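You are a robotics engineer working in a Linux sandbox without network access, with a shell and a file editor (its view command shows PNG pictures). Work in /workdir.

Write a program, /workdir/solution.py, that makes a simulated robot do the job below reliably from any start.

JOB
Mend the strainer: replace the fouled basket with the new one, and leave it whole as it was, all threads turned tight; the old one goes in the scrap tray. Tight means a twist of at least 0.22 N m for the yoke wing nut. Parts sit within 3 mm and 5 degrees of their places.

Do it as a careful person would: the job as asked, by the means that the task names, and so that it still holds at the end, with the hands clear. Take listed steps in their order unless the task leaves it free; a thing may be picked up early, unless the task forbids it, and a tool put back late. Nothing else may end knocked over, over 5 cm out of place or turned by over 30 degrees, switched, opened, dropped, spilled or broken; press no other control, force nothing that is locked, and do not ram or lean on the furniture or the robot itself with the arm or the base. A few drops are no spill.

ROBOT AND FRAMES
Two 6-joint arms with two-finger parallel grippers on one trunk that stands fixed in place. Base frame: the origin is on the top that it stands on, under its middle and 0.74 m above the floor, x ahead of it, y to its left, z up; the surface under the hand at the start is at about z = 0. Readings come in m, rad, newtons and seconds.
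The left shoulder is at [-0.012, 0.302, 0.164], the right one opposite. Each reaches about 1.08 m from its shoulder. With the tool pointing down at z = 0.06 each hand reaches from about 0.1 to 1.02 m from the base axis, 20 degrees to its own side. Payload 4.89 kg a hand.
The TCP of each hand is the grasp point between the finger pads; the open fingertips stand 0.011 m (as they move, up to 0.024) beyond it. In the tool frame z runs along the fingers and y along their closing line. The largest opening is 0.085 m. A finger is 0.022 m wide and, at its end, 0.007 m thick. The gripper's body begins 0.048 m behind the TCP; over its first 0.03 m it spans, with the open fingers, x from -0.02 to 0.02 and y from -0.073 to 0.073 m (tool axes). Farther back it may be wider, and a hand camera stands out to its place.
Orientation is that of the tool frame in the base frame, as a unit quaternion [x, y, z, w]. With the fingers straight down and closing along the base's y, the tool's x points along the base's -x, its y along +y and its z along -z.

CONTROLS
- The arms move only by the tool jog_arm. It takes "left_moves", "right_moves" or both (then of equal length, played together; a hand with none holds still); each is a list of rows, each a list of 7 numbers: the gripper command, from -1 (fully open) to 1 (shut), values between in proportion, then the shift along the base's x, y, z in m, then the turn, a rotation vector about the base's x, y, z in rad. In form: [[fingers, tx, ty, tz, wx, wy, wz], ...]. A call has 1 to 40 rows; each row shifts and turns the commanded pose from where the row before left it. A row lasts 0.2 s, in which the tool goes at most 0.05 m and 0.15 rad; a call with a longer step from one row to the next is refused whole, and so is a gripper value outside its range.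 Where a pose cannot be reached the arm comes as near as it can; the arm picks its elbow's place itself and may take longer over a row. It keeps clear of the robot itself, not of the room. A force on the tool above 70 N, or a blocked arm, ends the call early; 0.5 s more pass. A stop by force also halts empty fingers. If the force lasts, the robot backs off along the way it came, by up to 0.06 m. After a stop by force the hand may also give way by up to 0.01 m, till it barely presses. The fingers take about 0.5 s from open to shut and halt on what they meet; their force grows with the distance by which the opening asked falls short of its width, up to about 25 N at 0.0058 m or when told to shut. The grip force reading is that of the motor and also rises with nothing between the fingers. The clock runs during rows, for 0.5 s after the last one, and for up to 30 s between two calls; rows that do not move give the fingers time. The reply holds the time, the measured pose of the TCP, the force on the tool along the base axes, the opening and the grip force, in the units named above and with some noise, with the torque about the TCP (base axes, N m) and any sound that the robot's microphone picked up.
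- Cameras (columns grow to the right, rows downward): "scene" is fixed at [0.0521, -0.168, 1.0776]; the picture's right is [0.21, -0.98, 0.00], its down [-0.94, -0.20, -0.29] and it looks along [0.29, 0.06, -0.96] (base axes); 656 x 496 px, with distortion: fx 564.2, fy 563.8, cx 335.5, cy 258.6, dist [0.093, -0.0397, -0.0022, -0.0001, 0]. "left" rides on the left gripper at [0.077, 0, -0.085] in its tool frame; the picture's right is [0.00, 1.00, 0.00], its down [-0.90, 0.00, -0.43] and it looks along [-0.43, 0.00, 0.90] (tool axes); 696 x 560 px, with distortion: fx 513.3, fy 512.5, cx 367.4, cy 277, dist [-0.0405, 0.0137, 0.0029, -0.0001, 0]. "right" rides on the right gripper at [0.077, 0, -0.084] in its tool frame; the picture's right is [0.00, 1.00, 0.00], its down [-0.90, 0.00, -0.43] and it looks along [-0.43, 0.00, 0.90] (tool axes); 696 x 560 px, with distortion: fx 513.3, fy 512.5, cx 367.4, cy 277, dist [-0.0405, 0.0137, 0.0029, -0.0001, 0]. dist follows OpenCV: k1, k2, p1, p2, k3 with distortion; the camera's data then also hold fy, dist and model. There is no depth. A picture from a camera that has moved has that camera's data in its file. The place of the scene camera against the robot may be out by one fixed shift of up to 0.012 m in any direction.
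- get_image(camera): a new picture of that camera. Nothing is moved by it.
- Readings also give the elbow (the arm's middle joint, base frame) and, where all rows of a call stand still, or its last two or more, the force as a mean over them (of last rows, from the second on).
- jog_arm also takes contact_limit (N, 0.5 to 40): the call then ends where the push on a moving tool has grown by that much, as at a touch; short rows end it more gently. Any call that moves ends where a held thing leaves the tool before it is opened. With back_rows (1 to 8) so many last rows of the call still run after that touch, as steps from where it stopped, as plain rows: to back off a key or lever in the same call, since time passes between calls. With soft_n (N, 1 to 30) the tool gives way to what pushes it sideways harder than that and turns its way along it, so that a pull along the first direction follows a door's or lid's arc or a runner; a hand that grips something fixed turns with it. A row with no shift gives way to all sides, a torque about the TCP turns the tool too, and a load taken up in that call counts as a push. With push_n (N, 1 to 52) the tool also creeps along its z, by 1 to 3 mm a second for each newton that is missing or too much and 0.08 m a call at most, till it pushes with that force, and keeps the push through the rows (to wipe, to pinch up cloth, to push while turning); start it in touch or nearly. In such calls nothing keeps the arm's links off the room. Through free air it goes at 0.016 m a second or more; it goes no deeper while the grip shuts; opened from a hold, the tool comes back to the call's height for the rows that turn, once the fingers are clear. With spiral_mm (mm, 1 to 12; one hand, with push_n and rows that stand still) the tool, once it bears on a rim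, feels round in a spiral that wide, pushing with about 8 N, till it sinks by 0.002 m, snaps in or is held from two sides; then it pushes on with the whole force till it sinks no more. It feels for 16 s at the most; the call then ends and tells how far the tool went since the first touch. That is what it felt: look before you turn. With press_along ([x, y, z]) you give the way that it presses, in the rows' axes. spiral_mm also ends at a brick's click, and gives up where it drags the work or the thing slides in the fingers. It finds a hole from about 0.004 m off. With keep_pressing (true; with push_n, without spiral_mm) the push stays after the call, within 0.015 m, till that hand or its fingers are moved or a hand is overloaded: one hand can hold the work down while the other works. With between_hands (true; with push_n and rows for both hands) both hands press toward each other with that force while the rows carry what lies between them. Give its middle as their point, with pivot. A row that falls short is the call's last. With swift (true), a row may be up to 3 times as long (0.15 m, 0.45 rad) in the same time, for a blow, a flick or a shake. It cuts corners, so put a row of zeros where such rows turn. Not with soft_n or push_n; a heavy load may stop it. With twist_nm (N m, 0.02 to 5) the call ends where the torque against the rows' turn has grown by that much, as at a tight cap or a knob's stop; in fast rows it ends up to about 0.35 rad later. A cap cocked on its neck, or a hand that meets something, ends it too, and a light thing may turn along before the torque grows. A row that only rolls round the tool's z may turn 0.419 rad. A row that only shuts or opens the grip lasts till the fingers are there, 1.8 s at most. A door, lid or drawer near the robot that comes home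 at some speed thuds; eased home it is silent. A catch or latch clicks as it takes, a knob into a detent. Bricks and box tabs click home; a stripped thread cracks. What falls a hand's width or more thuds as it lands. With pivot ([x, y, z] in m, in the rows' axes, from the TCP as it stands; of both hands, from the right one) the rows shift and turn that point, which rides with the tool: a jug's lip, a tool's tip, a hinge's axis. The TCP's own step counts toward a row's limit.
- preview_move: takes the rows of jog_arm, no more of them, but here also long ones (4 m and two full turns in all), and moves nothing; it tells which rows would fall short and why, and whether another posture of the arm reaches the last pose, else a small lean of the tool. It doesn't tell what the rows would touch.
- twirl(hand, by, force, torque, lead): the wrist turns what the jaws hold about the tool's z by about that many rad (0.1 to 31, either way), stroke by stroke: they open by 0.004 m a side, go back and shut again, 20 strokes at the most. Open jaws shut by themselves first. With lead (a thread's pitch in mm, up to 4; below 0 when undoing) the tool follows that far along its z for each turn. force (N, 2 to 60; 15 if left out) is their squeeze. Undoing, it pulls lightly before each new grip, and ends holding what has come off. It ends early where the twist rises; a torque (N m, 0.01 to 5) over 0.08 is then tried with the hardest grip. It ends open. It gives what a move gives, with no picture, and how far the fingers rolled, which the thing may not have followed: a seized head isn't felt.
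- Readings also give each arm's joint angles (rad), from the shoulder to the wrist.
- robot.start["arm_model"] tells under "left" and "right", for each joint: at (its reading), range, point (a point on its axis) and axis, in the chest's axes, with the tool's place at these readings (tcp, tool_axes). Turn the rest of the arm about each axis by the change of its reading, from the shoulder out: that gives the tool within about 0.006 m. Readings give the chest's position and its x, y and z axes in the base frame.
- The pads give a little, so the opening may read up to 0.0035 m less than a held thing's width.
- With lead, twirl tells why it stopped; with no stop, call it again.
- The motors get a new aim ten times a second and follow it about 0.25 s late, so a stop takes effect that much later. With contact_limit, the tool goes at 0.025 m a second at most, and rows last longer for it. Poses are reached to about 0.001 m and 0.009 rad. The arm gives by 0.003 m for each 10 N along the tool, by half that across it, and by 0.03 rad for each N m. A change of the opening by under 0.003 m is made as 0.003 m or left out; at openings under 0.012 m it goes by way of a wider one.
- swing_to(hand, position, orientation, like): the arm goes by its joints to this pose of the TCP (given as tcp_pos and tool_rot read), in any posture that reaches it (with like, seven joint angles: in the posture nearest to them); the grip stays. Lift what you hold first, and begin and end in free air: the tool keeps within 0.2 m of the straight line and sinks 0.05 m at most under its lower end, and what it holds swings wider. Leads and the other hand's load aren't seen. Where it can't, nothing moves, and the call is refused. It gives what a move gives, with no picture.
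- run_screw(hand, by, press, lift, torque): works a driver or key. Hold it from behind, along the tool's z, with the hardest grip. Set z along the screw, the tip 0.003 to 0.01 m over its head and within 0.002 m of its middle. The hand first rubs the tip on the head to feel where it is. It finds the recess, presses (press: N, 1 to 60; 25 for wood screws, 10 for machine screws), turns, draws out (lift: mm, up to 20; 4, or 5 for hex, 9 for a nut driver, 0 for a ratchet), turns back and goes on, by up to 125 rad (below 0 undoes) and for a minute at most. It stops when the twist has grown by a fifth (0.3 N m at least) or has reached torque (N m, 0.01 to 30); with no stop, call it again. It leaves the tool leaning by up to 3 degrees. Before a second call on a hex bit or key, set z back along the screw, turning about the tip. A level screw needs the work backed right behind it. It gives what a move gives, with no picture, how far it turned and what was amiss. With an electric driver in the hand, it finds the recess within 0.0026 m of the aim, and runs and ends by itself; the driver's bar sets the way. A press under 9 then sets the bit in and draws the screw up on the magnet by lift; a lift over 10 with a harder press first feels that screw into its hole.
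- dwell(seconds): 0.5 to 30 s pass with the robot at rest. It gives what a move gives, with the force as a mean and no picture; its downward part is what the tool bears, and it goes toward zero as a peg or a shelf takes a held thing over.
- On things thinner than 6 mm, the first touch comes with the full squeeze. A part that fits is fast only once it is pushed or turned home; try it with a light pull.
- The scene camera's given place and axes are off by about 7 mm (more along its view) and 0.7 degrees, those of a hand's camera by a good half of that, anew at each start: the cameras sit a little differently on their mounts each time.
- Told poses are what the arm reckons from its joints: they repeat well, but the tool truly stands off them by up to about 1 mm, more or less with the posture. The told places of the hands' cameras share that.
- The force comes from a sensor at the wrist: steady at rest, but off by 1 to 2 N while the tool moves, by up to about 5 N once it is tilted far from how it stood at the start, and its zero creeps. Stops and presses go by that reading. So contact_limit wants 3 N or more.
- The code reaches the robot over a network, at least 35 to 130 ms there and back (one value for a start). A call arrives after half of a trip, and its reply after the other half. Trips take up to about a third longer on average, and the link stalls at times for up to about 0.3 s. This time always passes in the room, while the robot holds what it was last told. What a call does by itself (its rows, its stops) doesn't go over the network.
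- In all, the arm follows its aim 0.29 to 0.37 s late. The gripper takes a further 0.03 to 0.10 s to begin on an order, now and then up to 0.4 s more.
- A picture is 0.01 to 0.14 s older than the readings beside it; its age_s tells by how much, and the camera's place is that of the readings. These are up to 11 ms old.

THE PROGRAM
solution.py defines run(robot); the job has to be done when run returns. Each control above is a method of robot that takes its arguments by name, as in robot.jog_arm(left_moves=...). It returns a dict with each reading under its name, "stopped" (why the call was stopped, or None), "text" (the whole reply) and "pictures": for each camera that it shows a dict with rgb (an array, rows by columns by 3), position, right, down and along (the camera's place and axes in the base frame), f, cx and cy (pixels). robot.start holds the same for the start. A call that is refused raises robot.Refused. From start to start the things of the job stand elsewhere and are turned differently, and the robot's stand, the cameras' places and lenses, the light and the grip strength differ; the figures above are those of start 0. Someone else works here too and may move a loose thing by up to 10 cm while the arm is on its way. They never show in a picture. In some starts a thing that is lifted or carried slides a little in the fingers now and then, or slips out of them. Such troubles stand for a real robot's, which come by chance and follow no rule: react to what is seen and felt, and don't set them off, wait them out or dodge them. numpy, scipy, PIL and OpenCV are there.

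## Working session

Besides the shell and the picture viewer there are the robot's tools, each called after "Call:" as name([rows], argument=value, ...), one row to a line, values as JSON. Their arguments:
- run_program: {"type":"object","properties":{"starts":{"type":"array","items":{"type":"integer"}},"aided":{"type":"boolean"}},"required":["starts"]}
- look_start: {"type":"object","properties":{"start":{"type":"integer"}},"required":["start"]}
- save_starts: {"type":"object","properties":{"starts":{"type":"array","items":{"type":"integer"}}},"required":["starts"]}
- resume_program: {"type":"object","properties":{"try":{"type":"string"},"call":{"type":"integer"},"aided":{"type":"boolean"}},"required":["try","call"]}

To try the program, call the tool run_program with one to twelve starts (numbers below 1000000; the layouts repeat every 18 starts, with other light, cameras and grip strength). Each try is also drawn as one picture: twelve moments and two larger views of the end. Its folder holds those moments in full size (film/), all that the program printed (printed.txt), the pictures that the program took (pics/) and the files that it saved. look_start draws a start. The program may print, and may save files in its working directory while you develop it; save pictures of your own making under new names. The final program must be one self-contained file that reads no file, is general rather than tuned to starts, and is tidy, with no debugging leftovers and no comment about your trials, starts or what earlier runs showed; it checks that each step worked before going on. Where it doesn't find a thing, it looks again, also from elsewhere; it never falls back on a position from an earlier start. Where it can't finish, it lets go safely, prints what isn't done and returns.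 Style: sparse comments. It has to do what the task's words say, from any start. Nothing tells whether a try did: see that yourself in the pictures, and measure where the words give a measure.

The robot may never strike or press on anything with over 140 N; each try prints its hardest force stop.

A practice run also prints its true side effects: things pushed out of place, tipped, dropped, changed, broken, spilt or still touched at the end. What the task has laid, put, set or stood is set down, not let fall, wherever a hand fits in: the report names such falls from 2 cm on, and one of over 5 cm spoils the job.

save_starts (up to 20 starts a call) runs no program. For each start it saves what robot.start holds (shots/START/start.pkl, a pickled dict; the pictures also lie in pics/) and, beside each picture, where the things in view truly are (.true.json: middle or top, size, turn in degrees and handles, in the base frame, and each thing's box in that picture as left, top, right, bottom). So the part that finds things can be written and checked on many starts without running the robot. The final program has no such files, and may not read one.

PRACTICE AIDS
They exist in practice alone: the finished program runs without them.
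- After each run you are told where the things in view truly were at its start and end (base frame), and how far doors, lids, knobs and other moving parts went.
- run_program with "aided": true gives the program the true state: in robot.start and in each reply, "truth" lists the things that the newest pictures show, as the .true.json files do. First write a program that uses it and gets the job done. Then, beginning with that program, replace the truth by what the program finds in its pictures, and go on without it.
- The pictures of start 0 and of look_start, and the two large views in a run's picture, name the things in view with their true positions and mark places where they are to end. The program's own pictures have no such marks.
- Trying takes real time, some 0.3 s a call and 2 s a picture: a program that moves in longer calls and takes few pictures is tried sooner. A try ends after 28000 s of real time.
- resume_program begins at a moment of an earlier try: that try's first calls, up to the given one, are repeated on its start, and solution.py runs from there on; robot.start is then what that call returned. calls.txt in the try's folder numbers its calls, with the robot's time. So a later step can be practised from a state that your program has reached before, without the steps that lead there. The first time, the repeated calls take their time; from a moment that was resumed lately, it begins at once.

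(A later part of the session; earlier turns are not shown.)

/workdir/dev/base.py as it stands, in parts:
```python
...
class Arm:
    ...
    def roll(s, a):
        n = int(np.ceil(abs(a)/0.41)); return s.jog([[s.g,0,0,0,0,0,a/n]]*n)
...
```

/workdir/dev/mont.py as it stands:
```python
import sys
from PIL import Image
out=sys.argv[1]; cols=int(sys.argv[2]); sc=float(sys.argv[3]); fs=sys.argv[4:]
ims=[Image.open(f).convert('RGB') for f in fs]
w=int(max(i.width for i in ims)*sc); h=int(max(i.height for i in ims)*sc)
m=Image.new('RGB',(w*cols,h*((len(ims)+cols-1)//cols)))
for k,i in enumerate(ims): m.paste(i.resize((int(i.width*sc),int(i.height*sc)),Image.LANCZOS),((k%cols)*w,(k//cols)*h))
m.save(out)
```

View /workdir/pics/a.png

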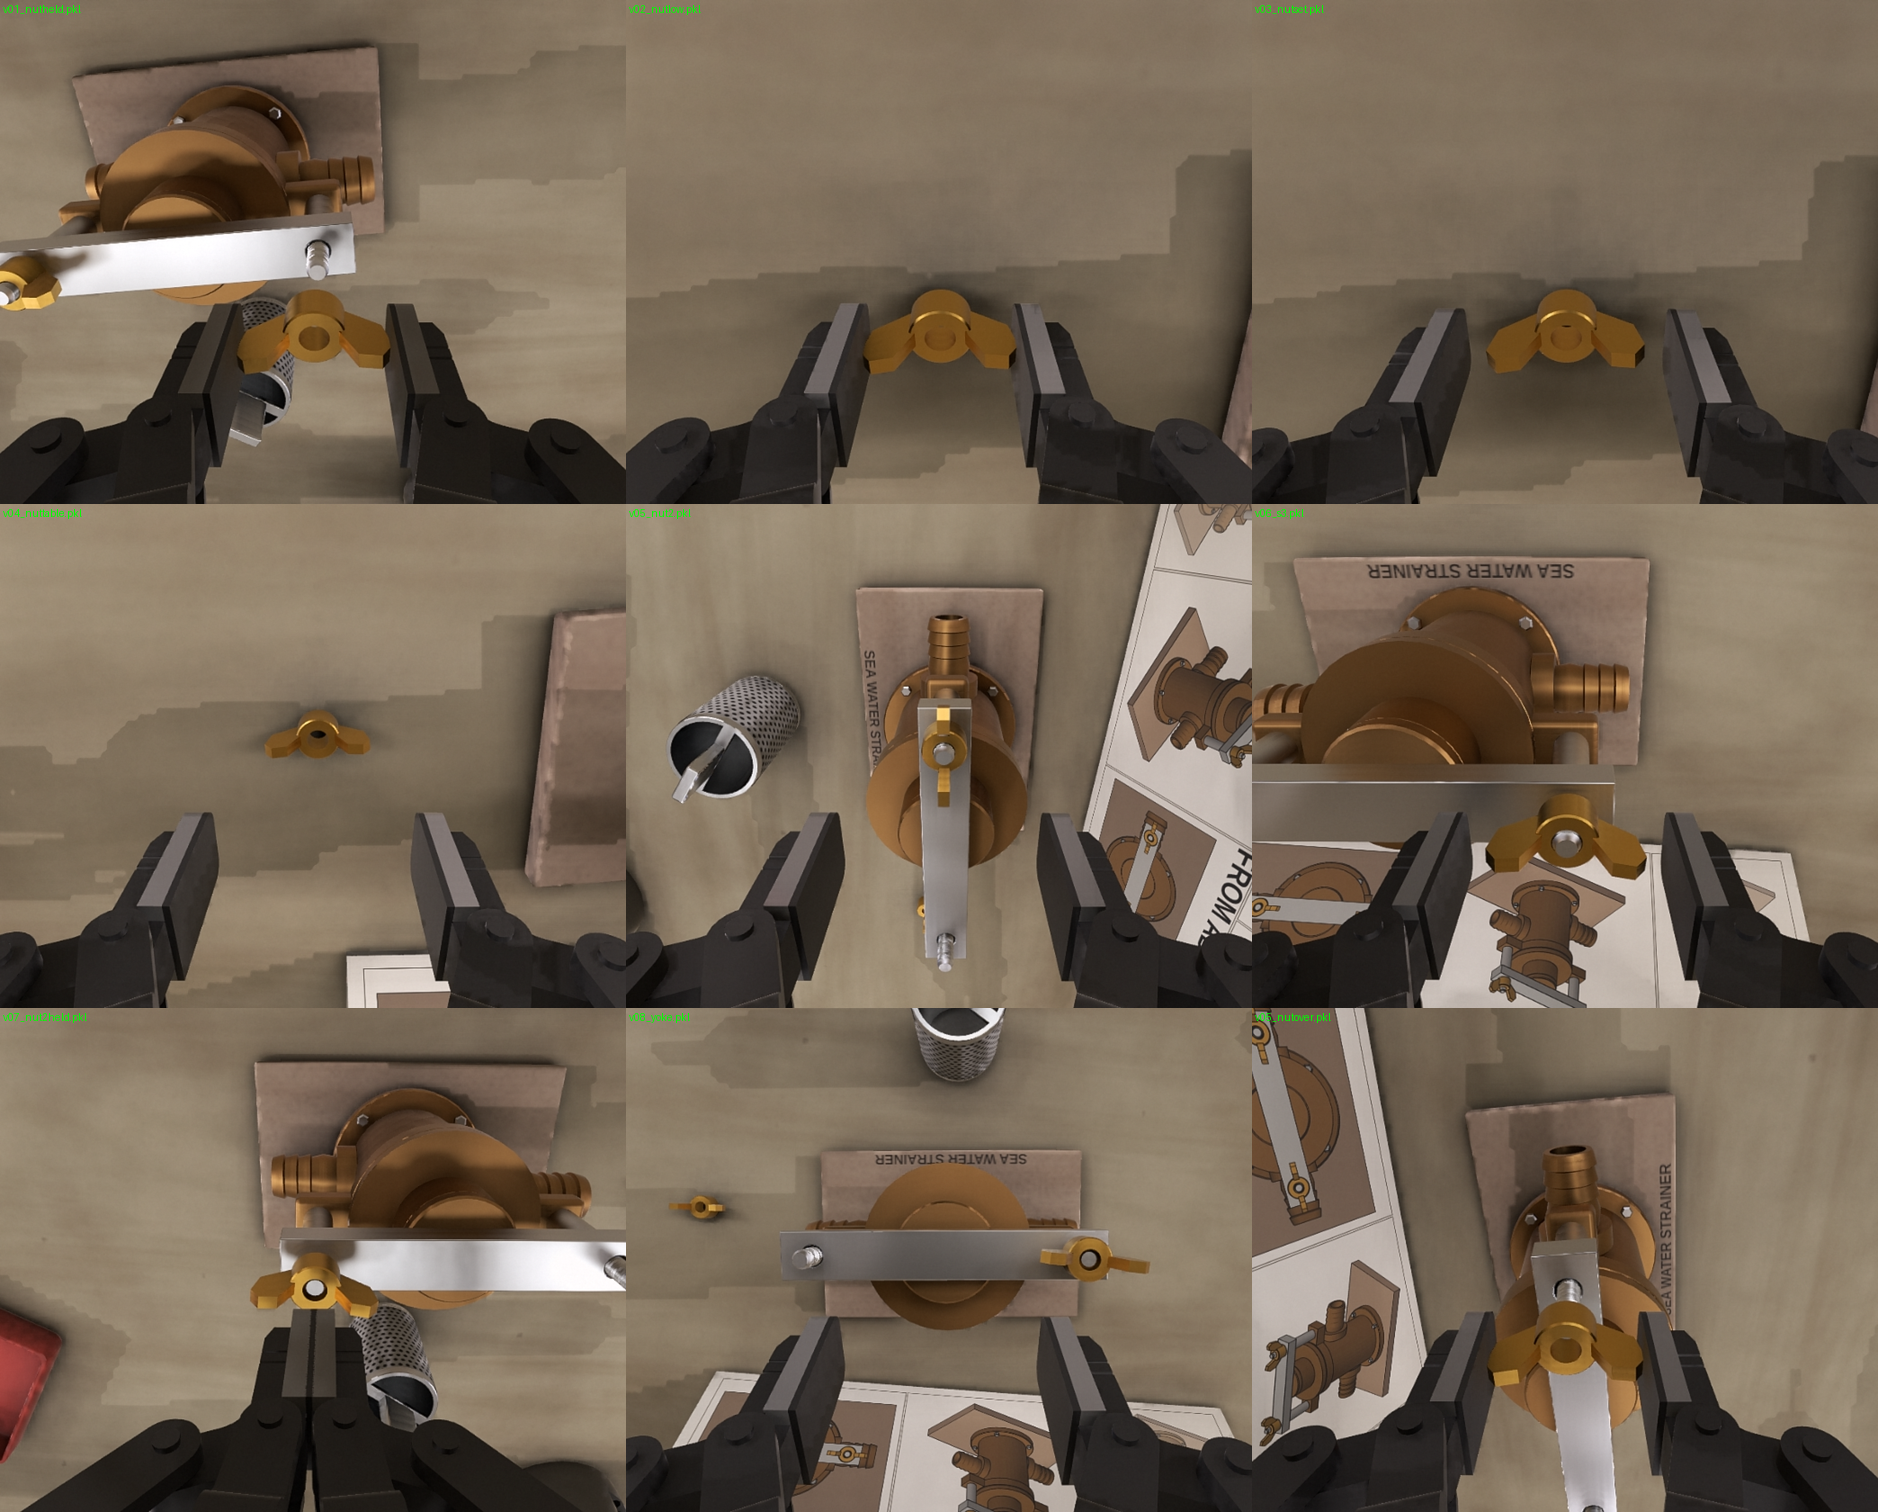

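View /workdir/pics/b.png

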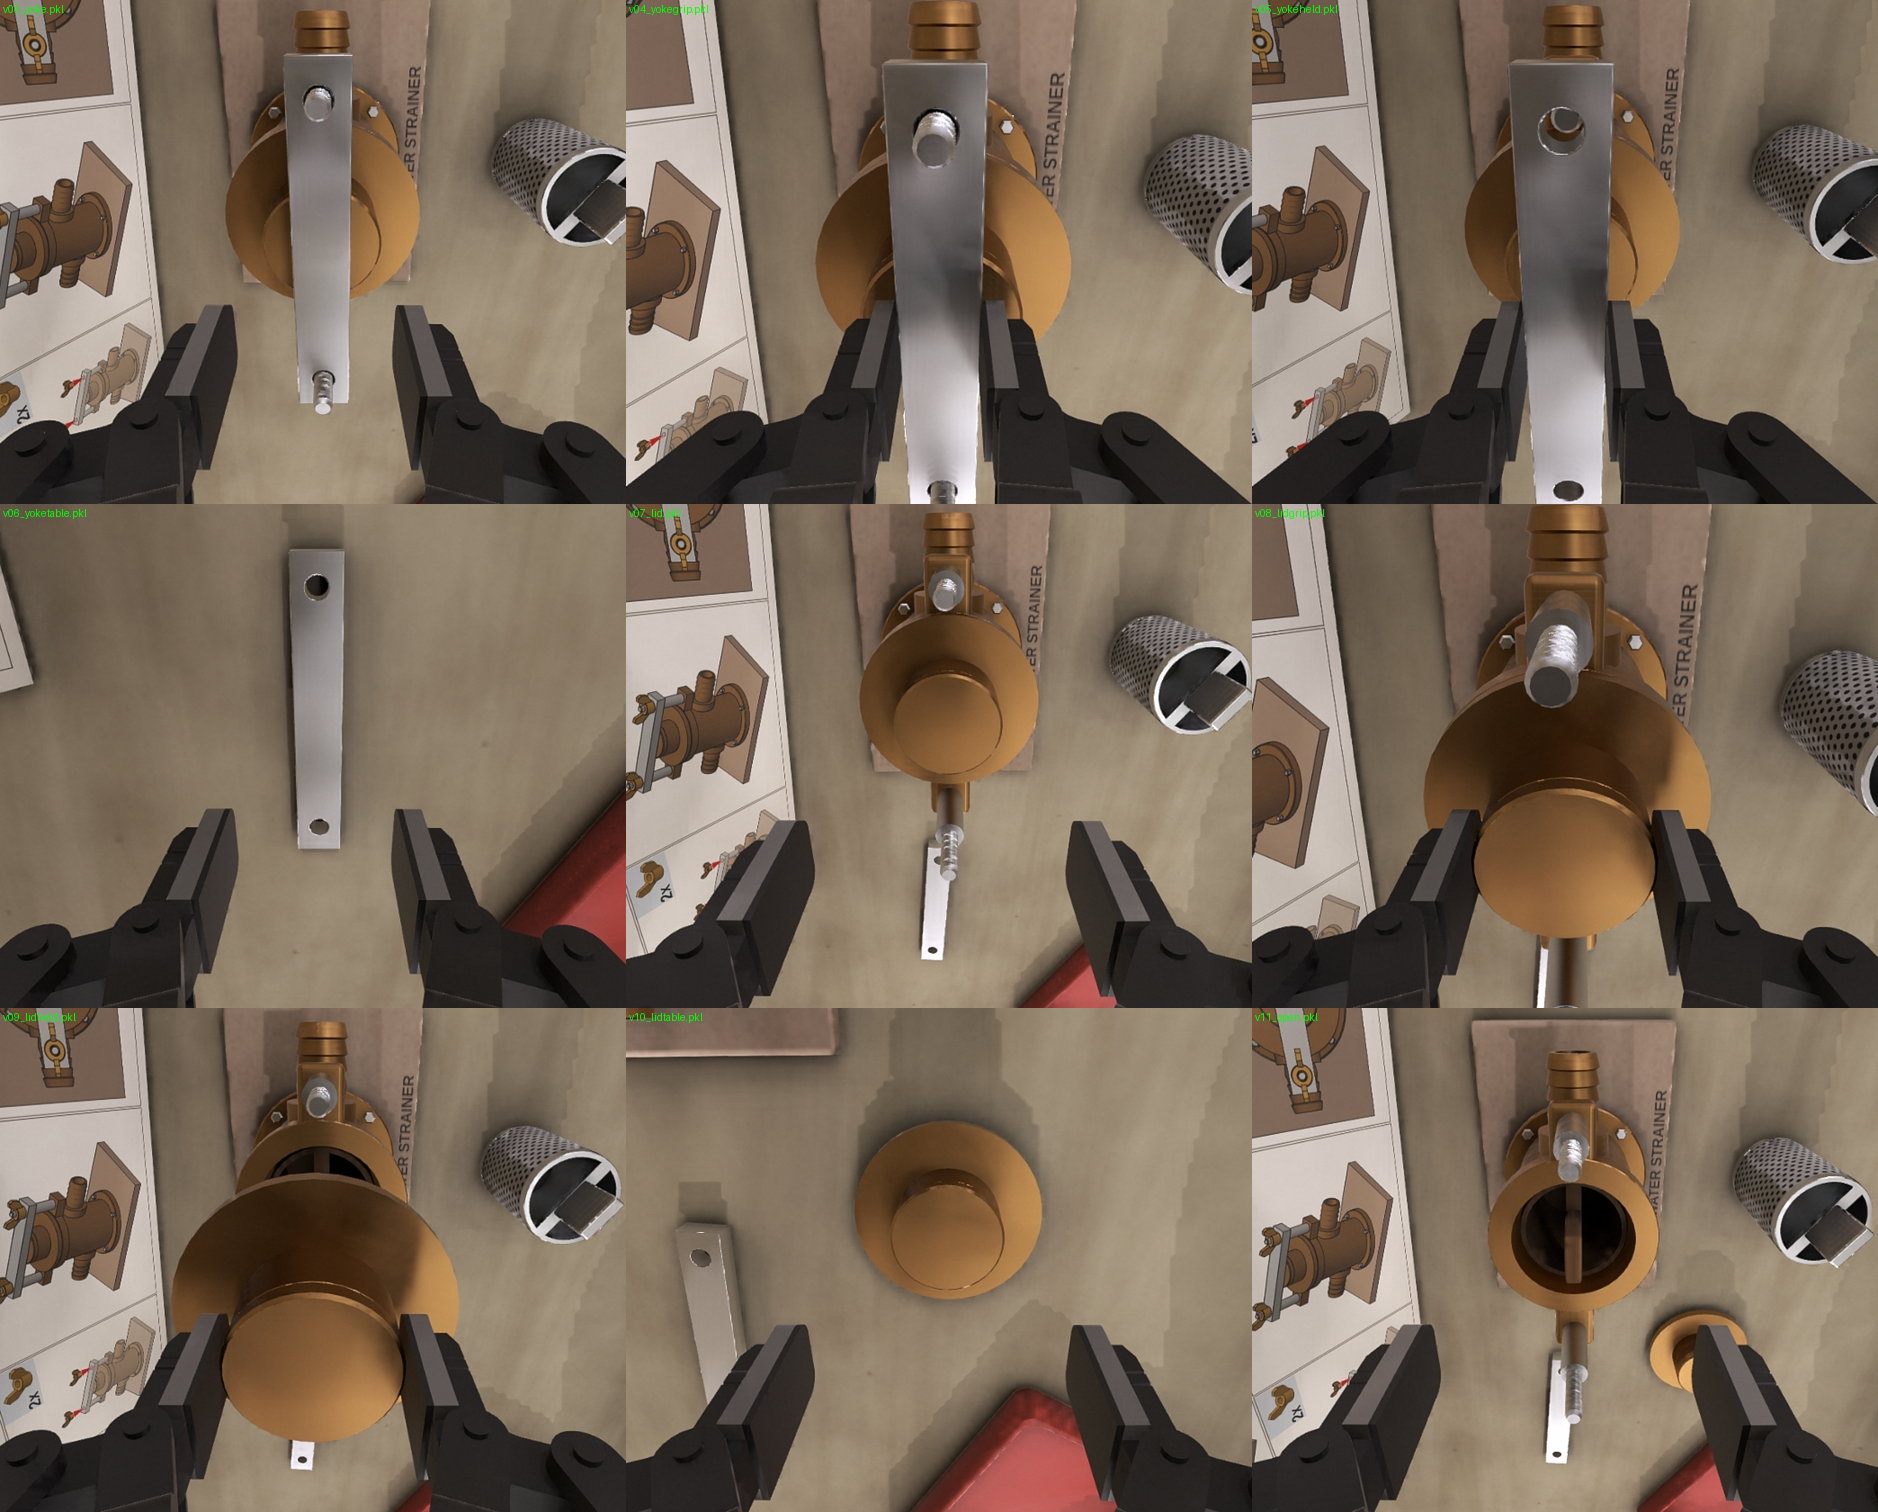

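```bash
cd /workdir && python3 - <<'E'
import pickle
from PIL import Image
def L(f): return Image.fromarray(pickle.load(open(f,'rb'))['pic']['rgb'])
m=Image.new('RGB',(1600,1160))
m.paste(L('runs/006_start0/v01_nutheld.pkl').crop((250,250,450,430)).resize((800,720),Image.BICUBIC).crop((0,120,800,720)),(0,0))
m.paste(L('runs/010_start0/v02_hub.pkl').crop((250,270,450,450)).resize((800,720),Image.BICUBIC).crop((0,60,800,660)),(800,0))
m.paste(L('runs/008_start0/v51_lidside.pkl'),(0,600))
m.paste(Image.open('runs/003_start0/pics/025_right.png'),(800,600))
m.save('pics/a.png')
E
python3 dev/mont.py pics/b.png 4 0.65 runs/003_start0/pics/0[0-3][1-9]_right.png runs/003_start0/pics/0[23]0_right.png
```

```text
(no output)
```

View /workdir/pics/a.png

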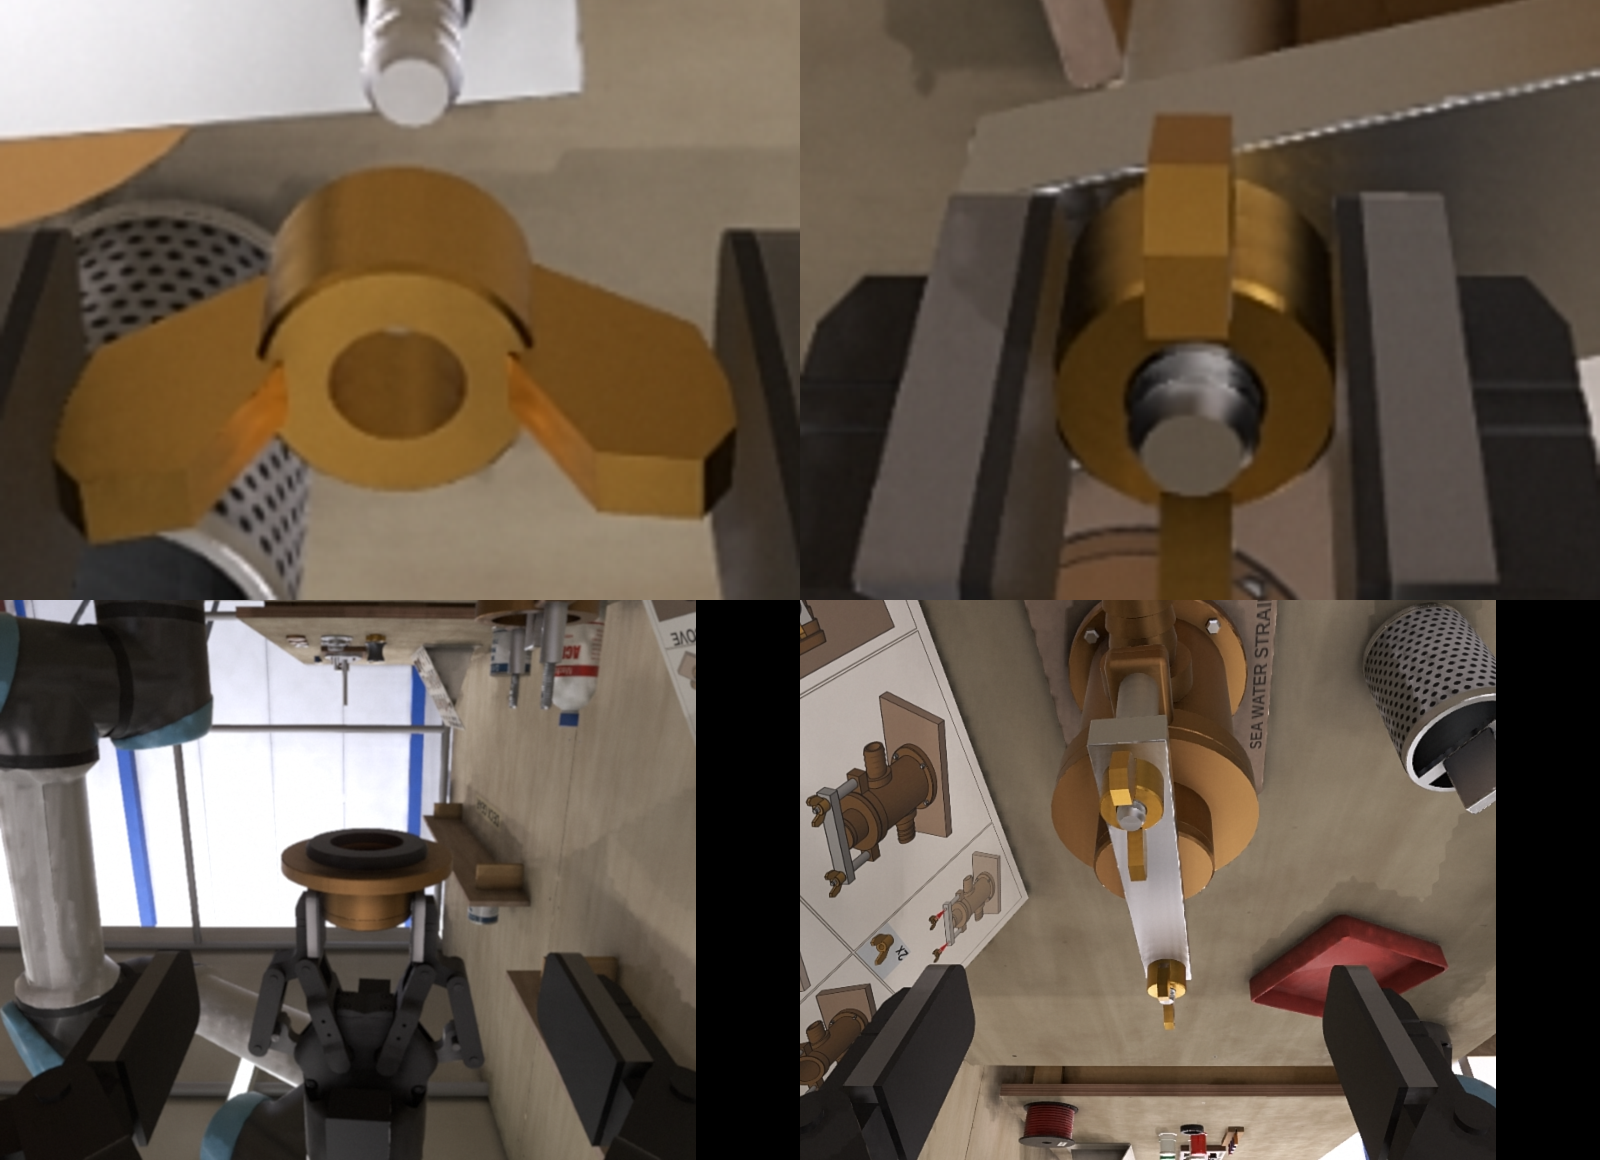

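View /workdir/pics/b.png

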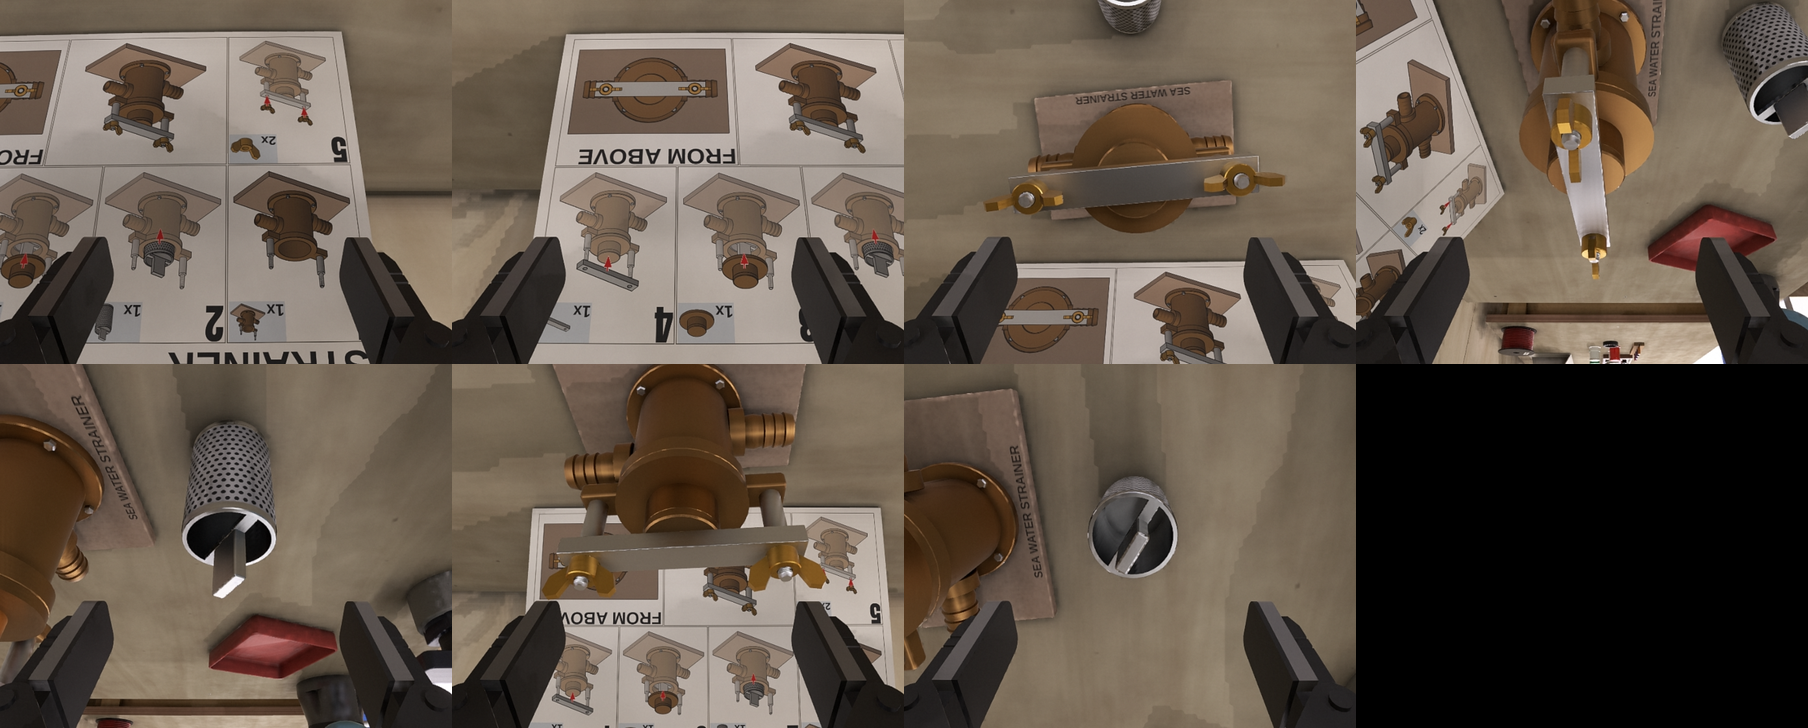

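```bash
mkdir -p /workdir/src && cd /workdir && cat > src/core.py <<'E'
import cv2
import numpy as np
from scipy.spatial import ConvexHull
from scipy.spatial.transform import Rotation as Rot

MM = 0.001
PI = np.pi
UP = np.array([0.0, 0.0, 1.0])


def turn(*vector):
    return Rot.from_rotvec(np.ravel(vector)).as_matrix()


def rotvec(matrix):
    return Rot.from_matrix(matrix).as_rotvec()


def wrap(angle, period=2 * PI):
    return (angle + period / 2) % period - period / 2


def heading(vector):
    return np.arctan2(vector[1], vector[0])


def norm(vector):
    return np.linalg.norm(vector, axis=-1)


# ---------------------------------------------------------------- shapes

def lathe(*profile, x=0.0, sides=48):
    a = np.arange(sides) * 2 * PI / sides
    return np.vstack([np.c_[x + r * np.cos(a), r * np.sin(a), np.full(sides, z)] for r, z in profile])


def box(xs, ys, zs):
    return np.array([(x, y, z) for x in xs for y in ys for z in zs], float)


class Shape:
    """Convex solids (corner lists in mm) with points sampled along their edges.

    holes are (x, radius, z, facing) circles; hidden solids only block the view."""

    def __init__(self, solids=(), holes=(), hidden=(), step=1.5):
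        edges, planes = [], []
        for i, corners in enumerate([*solids, *hidden]):
            hull = ConvexHull(corners)
            planes.append(np.unique(hull.equations.round(5), axis=0) * [1, 1, 1, MM])
            normals = hull.equations[:, :3]
            for face, corner in np.argwhere(hull.neighbors > np.arange(len(normals))[:, None]):
                pair = normals[[face, hull.neighbors[face, corner]]]
                if i < len(solids) and pair[0] @ pair[1] < 0.9999:
                    edges.append([*corners[np.delete(hull.simplices[face], corner)], *pair])
        for x, radius, z, facing in holes:
            ring = lathe((radius, z), x=x)
            for a, b in zip(ring, np.roll(ring, 1, 0)):
                edges.append([a, b, facing * UP, facing * UP])
        self.corners = np.vstack([*solids, *hidden]) * MM
        self.planes = np.vstack(planes)
        self.first_plane = np.cumsum([0] + [len(p) for p in planes[:-1]])
        a, b, n1, n2 = np.reshape(edges, (-1, 4, 3)).transpose(1, 0, 2)
        length = norm(b - a)
        count = np.maximum(1, np.round(length / step)).astype(int)
        edge = np.repeat(np.arange(len(a)), count)
        part = (np.arange(len(edge)) - np.repeat(np.cumsum(count) - count, count) + 0.5) / count[edge]
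        self.points = (a[edge] + (b - a)[edge] * part[:, None]) * MM
        self.tangents = ((b - a) / length[:, None])[edge]
        self.lengths = (length / count)[edge] * MM
        self.faces = np.stack([n1[edge], n2[edge]])
        bend = (n1 * n2).sum(1)
        self.sharp = ((bend < 0.9) | (bend > 0.9999))[edge]

    def blocks(self, eye, points):
        """Which rays from the eye to the points pass through the shape (own frame)."""
        start = self.planes[:, :3] @ eye + self.planes[:, 3] + 0.15 * MM
        slope = (points - eye) @ self.planes[:, :3].T + 1e-12
        t = -start / slope
        enter = np.maximum.reduceat(np.where(slope < 0, t, 0), self.first_plane, axis=1)
        leave = np.minimum.reduceat(np.where(slope > 0, t, 1), self.first_plane, axis=1)
        return (enter < np.minimum(leave, 1)).any(1)


class Body:
    """A shape at a pose. play: how far a fit may shift (m) and turn (rad) it along its own axes."""

    def __init__(self, shape, p, R=np.eye(3), play=(0, 0, 0, 0, 0, 0)):
        self.shape, self.p, self.R = shape, np.array(p, float), np.array(R)
        self.play = np.array(play, float)
        self.score = 0.0

    @property
    def yaw(self):
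        return heading(self.R[:, 0])

    def world(self, points):
        return np.asarray(points) @ self.R.T + self.p

    def local(self, points):
        return (np.asarray(points) - self.p) @ self.R

    def outline(self, eye, others=()):
        """Indices of the edge points that can be seen from the eye."""
        shape, own_eye = self.shape, self.local(eye)
        front = ((own_eye - shape.points) * shape.faces).sum(2) > 0
        index = np.flatnonzero((front[0] != front[1]) | (shape.sharp & front[0]))
        for body in {self, *others}:
            index = index[~body.shape.blocks(body.local(eye), body.local(self.world(shape.points[index])))]
        return index


# ---------------------------------------------------------------- pictures

class Mount:
    """How the hand camera truly sits, against the place that is told."""

    def __init__(self):
        self.error = np.zeros(6)


class View:
    def __init__(self, picture, mount, fingers):
        self.mount, self.fingers, self.rgb = mount, fingers, picture['rgb']
        self.told_p = np.array(picture['position'])
        self.told_R = Rot.from_matrix(np.column_stack([picture[k] for k in ('right', 'down', 'along')])).as_matrix()
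        self.focal = np.array([picture['f'], picture.get('fy', picture['f'])])
        self.centre = np.array([picture['cx'], picture['cy']])
        self.dist = np.array(picture.get('dist', np.zeros(5)), float)
        self.size = np.array(self.rgb.shape[1::-1])
        rgb = self.rgb.astype(np.float32)
        rgb *= 120 / max(np.median(rgb), 20)
        r, g, b = cv2.split(rgb)
        channels = [cv2.GaussianBlur(c, (0, 0), s) for c, s in (((r + g + b) / 3, 0.7), (r - b, 1.0), (r - g, 1.0))]
        self.gradient = [cv2.merge([cv2.Scharr(c, cv2.CV_32F, dx, 1 - dx, scale=1 / 32) for c in channels])
                         for dx in (1, 0)]

    @property
    def p(self):
        return self.told_p + self.told_R @ self.mount.error[:3]

    @property
    def R(self):
        return self.told_R @ turn(self.mount.error[3:])

    def project(self, points):
        c = (points - self.p) @ self.R
        xy = np.clip(c[..., :2] / np.maximum(c[..., 2:], 0.01), -1.2, 1.2)
        x, y = xy[..., 0], xy[..., 1]
        k1, k2, p1, p2, k3 = self.dist
        r2 = x * x + y * y
        radial = 1 + r2 * (k1 + r2 * (k2 + r2 * k3))
        xy = np.stack([x * radial + 2 * p1 * x * y + p2 * (r2 + 2 * x * x),
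                       y * radial + 2 * p2 * x * y + p1 * (r2 + 2 * y * y)], -1)
        return xy * self.focal + self.centre

    def inside(self, pixels, margin=4):
        return ((pixels > margin) & (pixels < self.size - 1 - margin)).all(-1)

    def edges(self, body, others=()):
        """The body's visible edge points: index, pixel, normal in the picture, length in pixels."""
        index = body.outline(self.p, [self.fingers, *others])
        points, tangents = body.shape.points[index], body.shape.tangents[index]
        pixels = self.project(body.world(points))
        along = self.project(body.world(points + tangents * body.shape.lengths[index, None])) - pixels
        length = norm(along) + 1e-9
        keep = self.inside(pixels)
        return index[keep], pixels[keep], (along[:, ::-1] * [1, -1] / length[:, None])[keep], length[keep]

    def match(self, pixels, normals, reach):
        """Offset along each normal to the picture's edges near it, and how sure that is."""
        half = int(np.ceil(2.5 * reach + 1))
        t = np.arange(-half, half + 0.1, 1.0)
        at = (pixels[:, None] + normals[:, None] * t[:, None]).astype(np.float32)
        gx, gy = (cv2.remap(g, at, None, cv2.INTER_CUBIC) for g in self.gradient)
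        across = ((gx * normals[:, :1, None] + gy * normals[:, 1:, None]) ** 2).sum(2)
        aligned = across / ((gx ** 2 + gy ** 2).sum(2) + 1e-6)
        s = np.sqrt(across)
        left, mid, right = s[:, :-2], s[:, 1:-1], s[:, 2:]
        peak = (mid > left) & (mid >= right)
        offset = t[1:-1] + 0.5 * (left - right) / np.minimum(left - 2 * mid + right, -1e-6) * peak
        weight = peak * mid ** 2 / (mid ** 2 + 4.0 ** 2) * aligned[:, 1:-1] ** 4 * np.exp(-0.5 * (offset / reach) ** 2)
        total = weight.sum(1)
        return (weight * offset).sum(1) / (total + 1e-6), weight.max(1) * total / (total + 1e-6)


def refine(views, bodies, others=(), reach=5.0, mount_play=np.zeros(6)):
    """Fits the bodies, and with mount_play the camera's mount, to the edges in the views."""
    mount = views[0].mount
    play = np.concatenate([*(b.play for b in bodies), mount_play])
    free = np.flatnonzero(play)
    moved = np.zeros(len(play))
    for width in np.r_[np.geomspace(reach, 1.0, 7), 1.0, 1.0]:
        H, g = np.zeros((len(play), len(play))), np.zeros(len(play))
        for i, body in enumerate(bodies):
            found = seen = 0.0
            for view in views:
                index, pixels, normals, length = view.edges(body, [*bodies, *others])
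                if len(index) < 3:
                    continue
                offset, sure = view.match(pixels, normals, width)
                points = body.shape.points[index]
                c = (body.world(points) - view.p) @ view.R
                pull = normals * view.focal / c[:, 2:]
                pull = np.c_[pull, -(pull * c[:, :2]).sum(1) / c[:, 2]]
                own = pull @ view.R.T @ body.R
                J = np.zeros((len(index), len(play)))
                J[:, 6 * i:6 * i + 6] = np.c_[own, np.cross(points, own)]
                J[:, -6:] = -np.c_[pull, np.cross(c, pull)]
                weight = sure * length / (10 * width ** 2)
                H += J.T @ (J * weight[:, None])
                g += J.T @ (weight * offset)
                found, seen = found + sure @ length, seen + length.sum()
            body.score, body.seen = found / (seen + 20), seen
        step = np.zeros(len(play))
        step[free] = np.linalg.solve(H[np.ix_(free, free)] + np.diag(play[free] ** -2),
                                     g[free] - moved[free] / play[free] ** 2)
        moved += step
        mount.error = mount.error + step[-6:]
        for body, change in zip(bodies, step.reshape(-1, 6)):
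            body.p, body.R = body.world(change[:3]), body.R @ turn(change[3:])
    return min(b.score for b in bodies)
E
cat > dev/vd.py <<'E'
import sys, pickle, json, glob
sys.path.insert(0,'/workdir/src')
from core import *
from PIL import Image, ImageDraw
D = dict(hub_r=9,hub_h=12,hub_c=0.6,bore=4.5,wt=2.5,w0z=3,w1z=12.0,w2z=18,w3x=19,w4x=14.5,w5x=7.0,w5z=12,w1x=19.5,
 yl=72,yw=11,yh=12,yhole=5.25,sx=58,
 lid_r=44,lid_z0=6,lid_z1=12,knob_r=24,knob_z0=32,knob_c=0.6,neck_r=22,spig_r=30.5,
 fl_r=44,fl_z0=117,fl_z1=125,pbore=32,body_r=37,foot_r=52,foot_z=18,board_z=12,bx=100,by=65,post_r=6.5,post_z=157,stud_r=4,stud_c=1.0,stud_cz=1.5,
 b_r=29,b_in=26,b_z=90,b_z0=85,b_body=28,tab_w=14,tab_t=4,bar_t=4,bar_z=90)
def fingers_shape(w):
    w=w/MM/2; tip=float(np.interp(w*2,[0,20,42,60,85],[24.5,24.5,22.7,19.5,11]))
    return Shape(hidden=[b*[1,s,1] for s in (1,-1) for b in (box((-12,12),(w-0.8,w+9),(tip-39,tip+1)),
        np.vstack([box((-10,10),(w+7,w+13),(tip-5,)),box((-16,16),(w+5,w+22),(tip-38,tip-60))]),
        np.vstack([box((-21,21),(w+4,w+22),(tip-42,)),box((-21,21),(w/2+4,w/2+55),(-65,))]))])
def shapes(D):
    g=type('g',(),D)
    wing=np.array([(x,y,z) for x,z in ((g.w5x,g.w0z),(g.w1x,g.w1z),(21,g.w2z),(g.w3x,23),(g.w4x,23),(g.w5x,g.w5z)) for y in (-g.wt,g.wt)])
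    S={}
    S['nut']=Shape([lathe((g.hub_r,0),(g.hub_r,g.hub_h)),wing,wing*[-1,1,1]],[(0,g.bore,g.hub_h,1),(0,g.bore,0,-1)],step=1.0)
    S['yoke']=Shape([box((-g.yl,g.yl),(-g.yw,g.yw),(0,g.yh))],[(s*g.sx,g.yhole,z,f) for s in (1,-1) for z,f in ((g.yh,1),(0,-1))])
    S['lid']=Shape([lathe((g.lid_r,g.lid_z0),(g.lid_r,g.lid_z1)),lathe((g.knob_r,g.knob_z0),(g.knob_r,40))],hidden=[lathe((g.neck_r,g.lid_z1),(g.neck_r,g.knob_z0),sides=16),lathe((g.spig_r,0),(g.spig_r,g.lid_z0),sides=16)],step=2)
    S['pot']=Shape([box((-g.bx,g.bx),(-g.by,g.by),(0,g.board_z)),lathe((g.foot_r,g.board_z),(g.foot_r,g.foot_z)),lathe((g.fl_r,g.fl_z0),(g.fl_r,g.fl_z1))]
       +[lathe((g.stud_r,g.post_z),(g.stud_r,188-g.stud_cz),(g.stud_r-g.stud_c,188),x=s*g.sx,sides=24) for s in (1,-1)]+[lathe((g.post_r,110),(g.post_r,g.post_z),x=s*g.sx,sides=24) for s in (1,-1)],
       [(0,g.pbore,g.fl_z1,1)],hidden=[lathe((g.body_r,g.foot_z),(g.body_r,g.fl_z0),sides=16),box((-85,85),(-13,13),(45,105))],step=3)
    S['basket']=Shape([lathe((g.b_body,0),(g.b_body,g.b_z0)),lathe((g.b_r,g.b_z0),(g.b_r,g.b_z)),box((-g.tab_w,g.tab_w),(-g.tab_t,g.tab_t),(g.bar_z,121)),box((-g.b_in,g.b_in),(-g.bar_t,g.bar_t),(g.bar_z-3,g.bar_z))],[(0,g.b_in,g.b_z,1)],step=2)
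    return S
MR=np.column_stack([[0,1,0],[-0.9,0,-0.43],[-0.43,0,0.9]]); MR=Rot.from_matrix(MR).as_matrix()
def load(f,mount):
    if f.endswith('.pkl'):
        d=pickle.load(open(f,'rb')); pic=d['pic']; w=d['width']; p=d['pos']; R=Rot.from_quat(d['quat']).as_matrix(); tr=d.get('truth')
    else:
        pic=json.load(open(f[:-4]+'.json')); pic['rgb']=np.array(Image.open(f).convert('RGB')); w=0.085; tr=None
        R=Rot.from_matrix(np.column_stack([pic[k] for k in ('right','down','along')])).as_matrix()@MR.T; p=np.array(pic['position'])-R@[0.077,0,-0.084]
    v=View(pic,mount,Body(fingers_shape(w),p,R)); v.truth=tr; v.name=f; v.tp=p; v.tR=R; v.width=w
    return v
def draw(v,bodies,sc=2,crop=None,fing=False):
    im=cv2.resize(v.rgb,None,fx=sc,fy=sc,interpolation=cv2.INTER_CUBIC)
    allp=[]
    for b in bodies:
        i,px,n,l=v.edges(b,bodies)
        if len(i)<1: continue
        o,s=v.match(px,n,1.0); allp.append(px)
        for p,q in zip(px,s):
            x,y=np.round((p+0.5)*sc-0.5).astype(int)
            im[y:y+(2 if sc>2 else 1),x:x+(2 if sc>2 else 1)]=(0,255,0) if q>0.3 else (255,0,255)
    if fing:
        for c in np.split(v.fingers.shape.corners,[8,20,32,40,52]):
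            cv2.polylines(im,[cv2.convexHull((v.project(v.fingers.world(c))*sc).astype(np.int32))],True,(0,200,255))
    if crop is not None:
        if len(crop)==2:
            c=np.vstack(allp); c=(c.min(0)+c.max(0))/2 if allp else v.size/2; crop=(*c,*crop)
        x,y,w,h=crop
        return Image.fromarray(im).crop((int((x-w/2)*sc),int((y-h/2)*sc),int((x-w/2)*sc)+int(w*sc),int((y-h/2)*sc)+int(h*sc)))
    return Image.fromarray(im)
def mont(ims,cols,out='/workdir/pics/a.png'):
    w=max(i.width for i in ims); h=max(i.height for i in ims)
    m=Image.new('RGB',(w*min(cols,len(ims)),h*((len(ims)+cols-1)//cols)))
    for k,i in enumerate(ims): m.paste(i,((k%cols)*w,(k//cols)*h))
    m.save(out)
def assembled(S,c,yaw):
    R=turn(0,0,yaw); pot=Body(S['pot'],[*c,0],R,(.01,.01,0,0,0,.1))
    return [pot,Body(S['lid'],[*c,.119],R,(.01,.01,0,0,0,0)),Body(S['yoke'],[*c,.159],R,(.01,.01,0,0,0,.1))]+[Body(S['nut'],pot.world([s*.058,0,.171]),R,(.01,.01,0,0,0,.2)) for s in (1,-1)]
def tget(v,name): return [t for t in v.truth if t['name']==name and 'centre' in t]
E
cat > dev/t1.py <<'E'
from vd import *
import time
S=shapes(D); m=Mount()
vs=[load(f,m) for f in sorted(glob.glob('/workdir/runs/013_start34/v0[345]*.pkl'))]
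t=tget(vs[0],'strainer pot')[0]
B=assembled(S,t['centre'][:2],np.radians(t['yaw']))
t0=time.time()
print(refine(vs,B,reach=12,mount_play=np.r_[[.004]*3,[.008]*3]),time.time()-t0)
print(refine(vs,B,reach=4,mount_play=np.r_[[.004]*3,[.008]*3]))
print(m.error.round(4),t)
for b in B: print(b.p.round(4),np.degrees(b.yaw).round(2),round(b.score,2))
mont([draw(vs[0],B,2,(348,230,300,460),True),draw(vs[1],B,2,(348,260,640,460),True)],2)
E
cd dev && python3 t1.py
```

```text
0.4423897451300402 0.3047053813934326
0.44099904474008195
[-0.0007  0.0011  0.0047 -0.0033  0.0035  0.002 ] {'name': 'strainer pot', 'centre': [0.291, -0.108, 0.094], 'size': [0.2, 0.13, 0.188], 'yaw': -97.0, 'tilt': 0, 'foot_top_z': [0.0, 0.188]}
[ 0.2925 -0.1069  0.    ] -96.82 0.49
[ 0.2924 -0.1071  0.119 ] -97.0 0.51
[ 0.2924 -0.1071  0.159 ] -96.89 0.74
[ 0.2854 -0.1647  0.171 ] -96.71 0.46
[ 0.2993 -0.0494  0.171 ] -96.84 0.44
```

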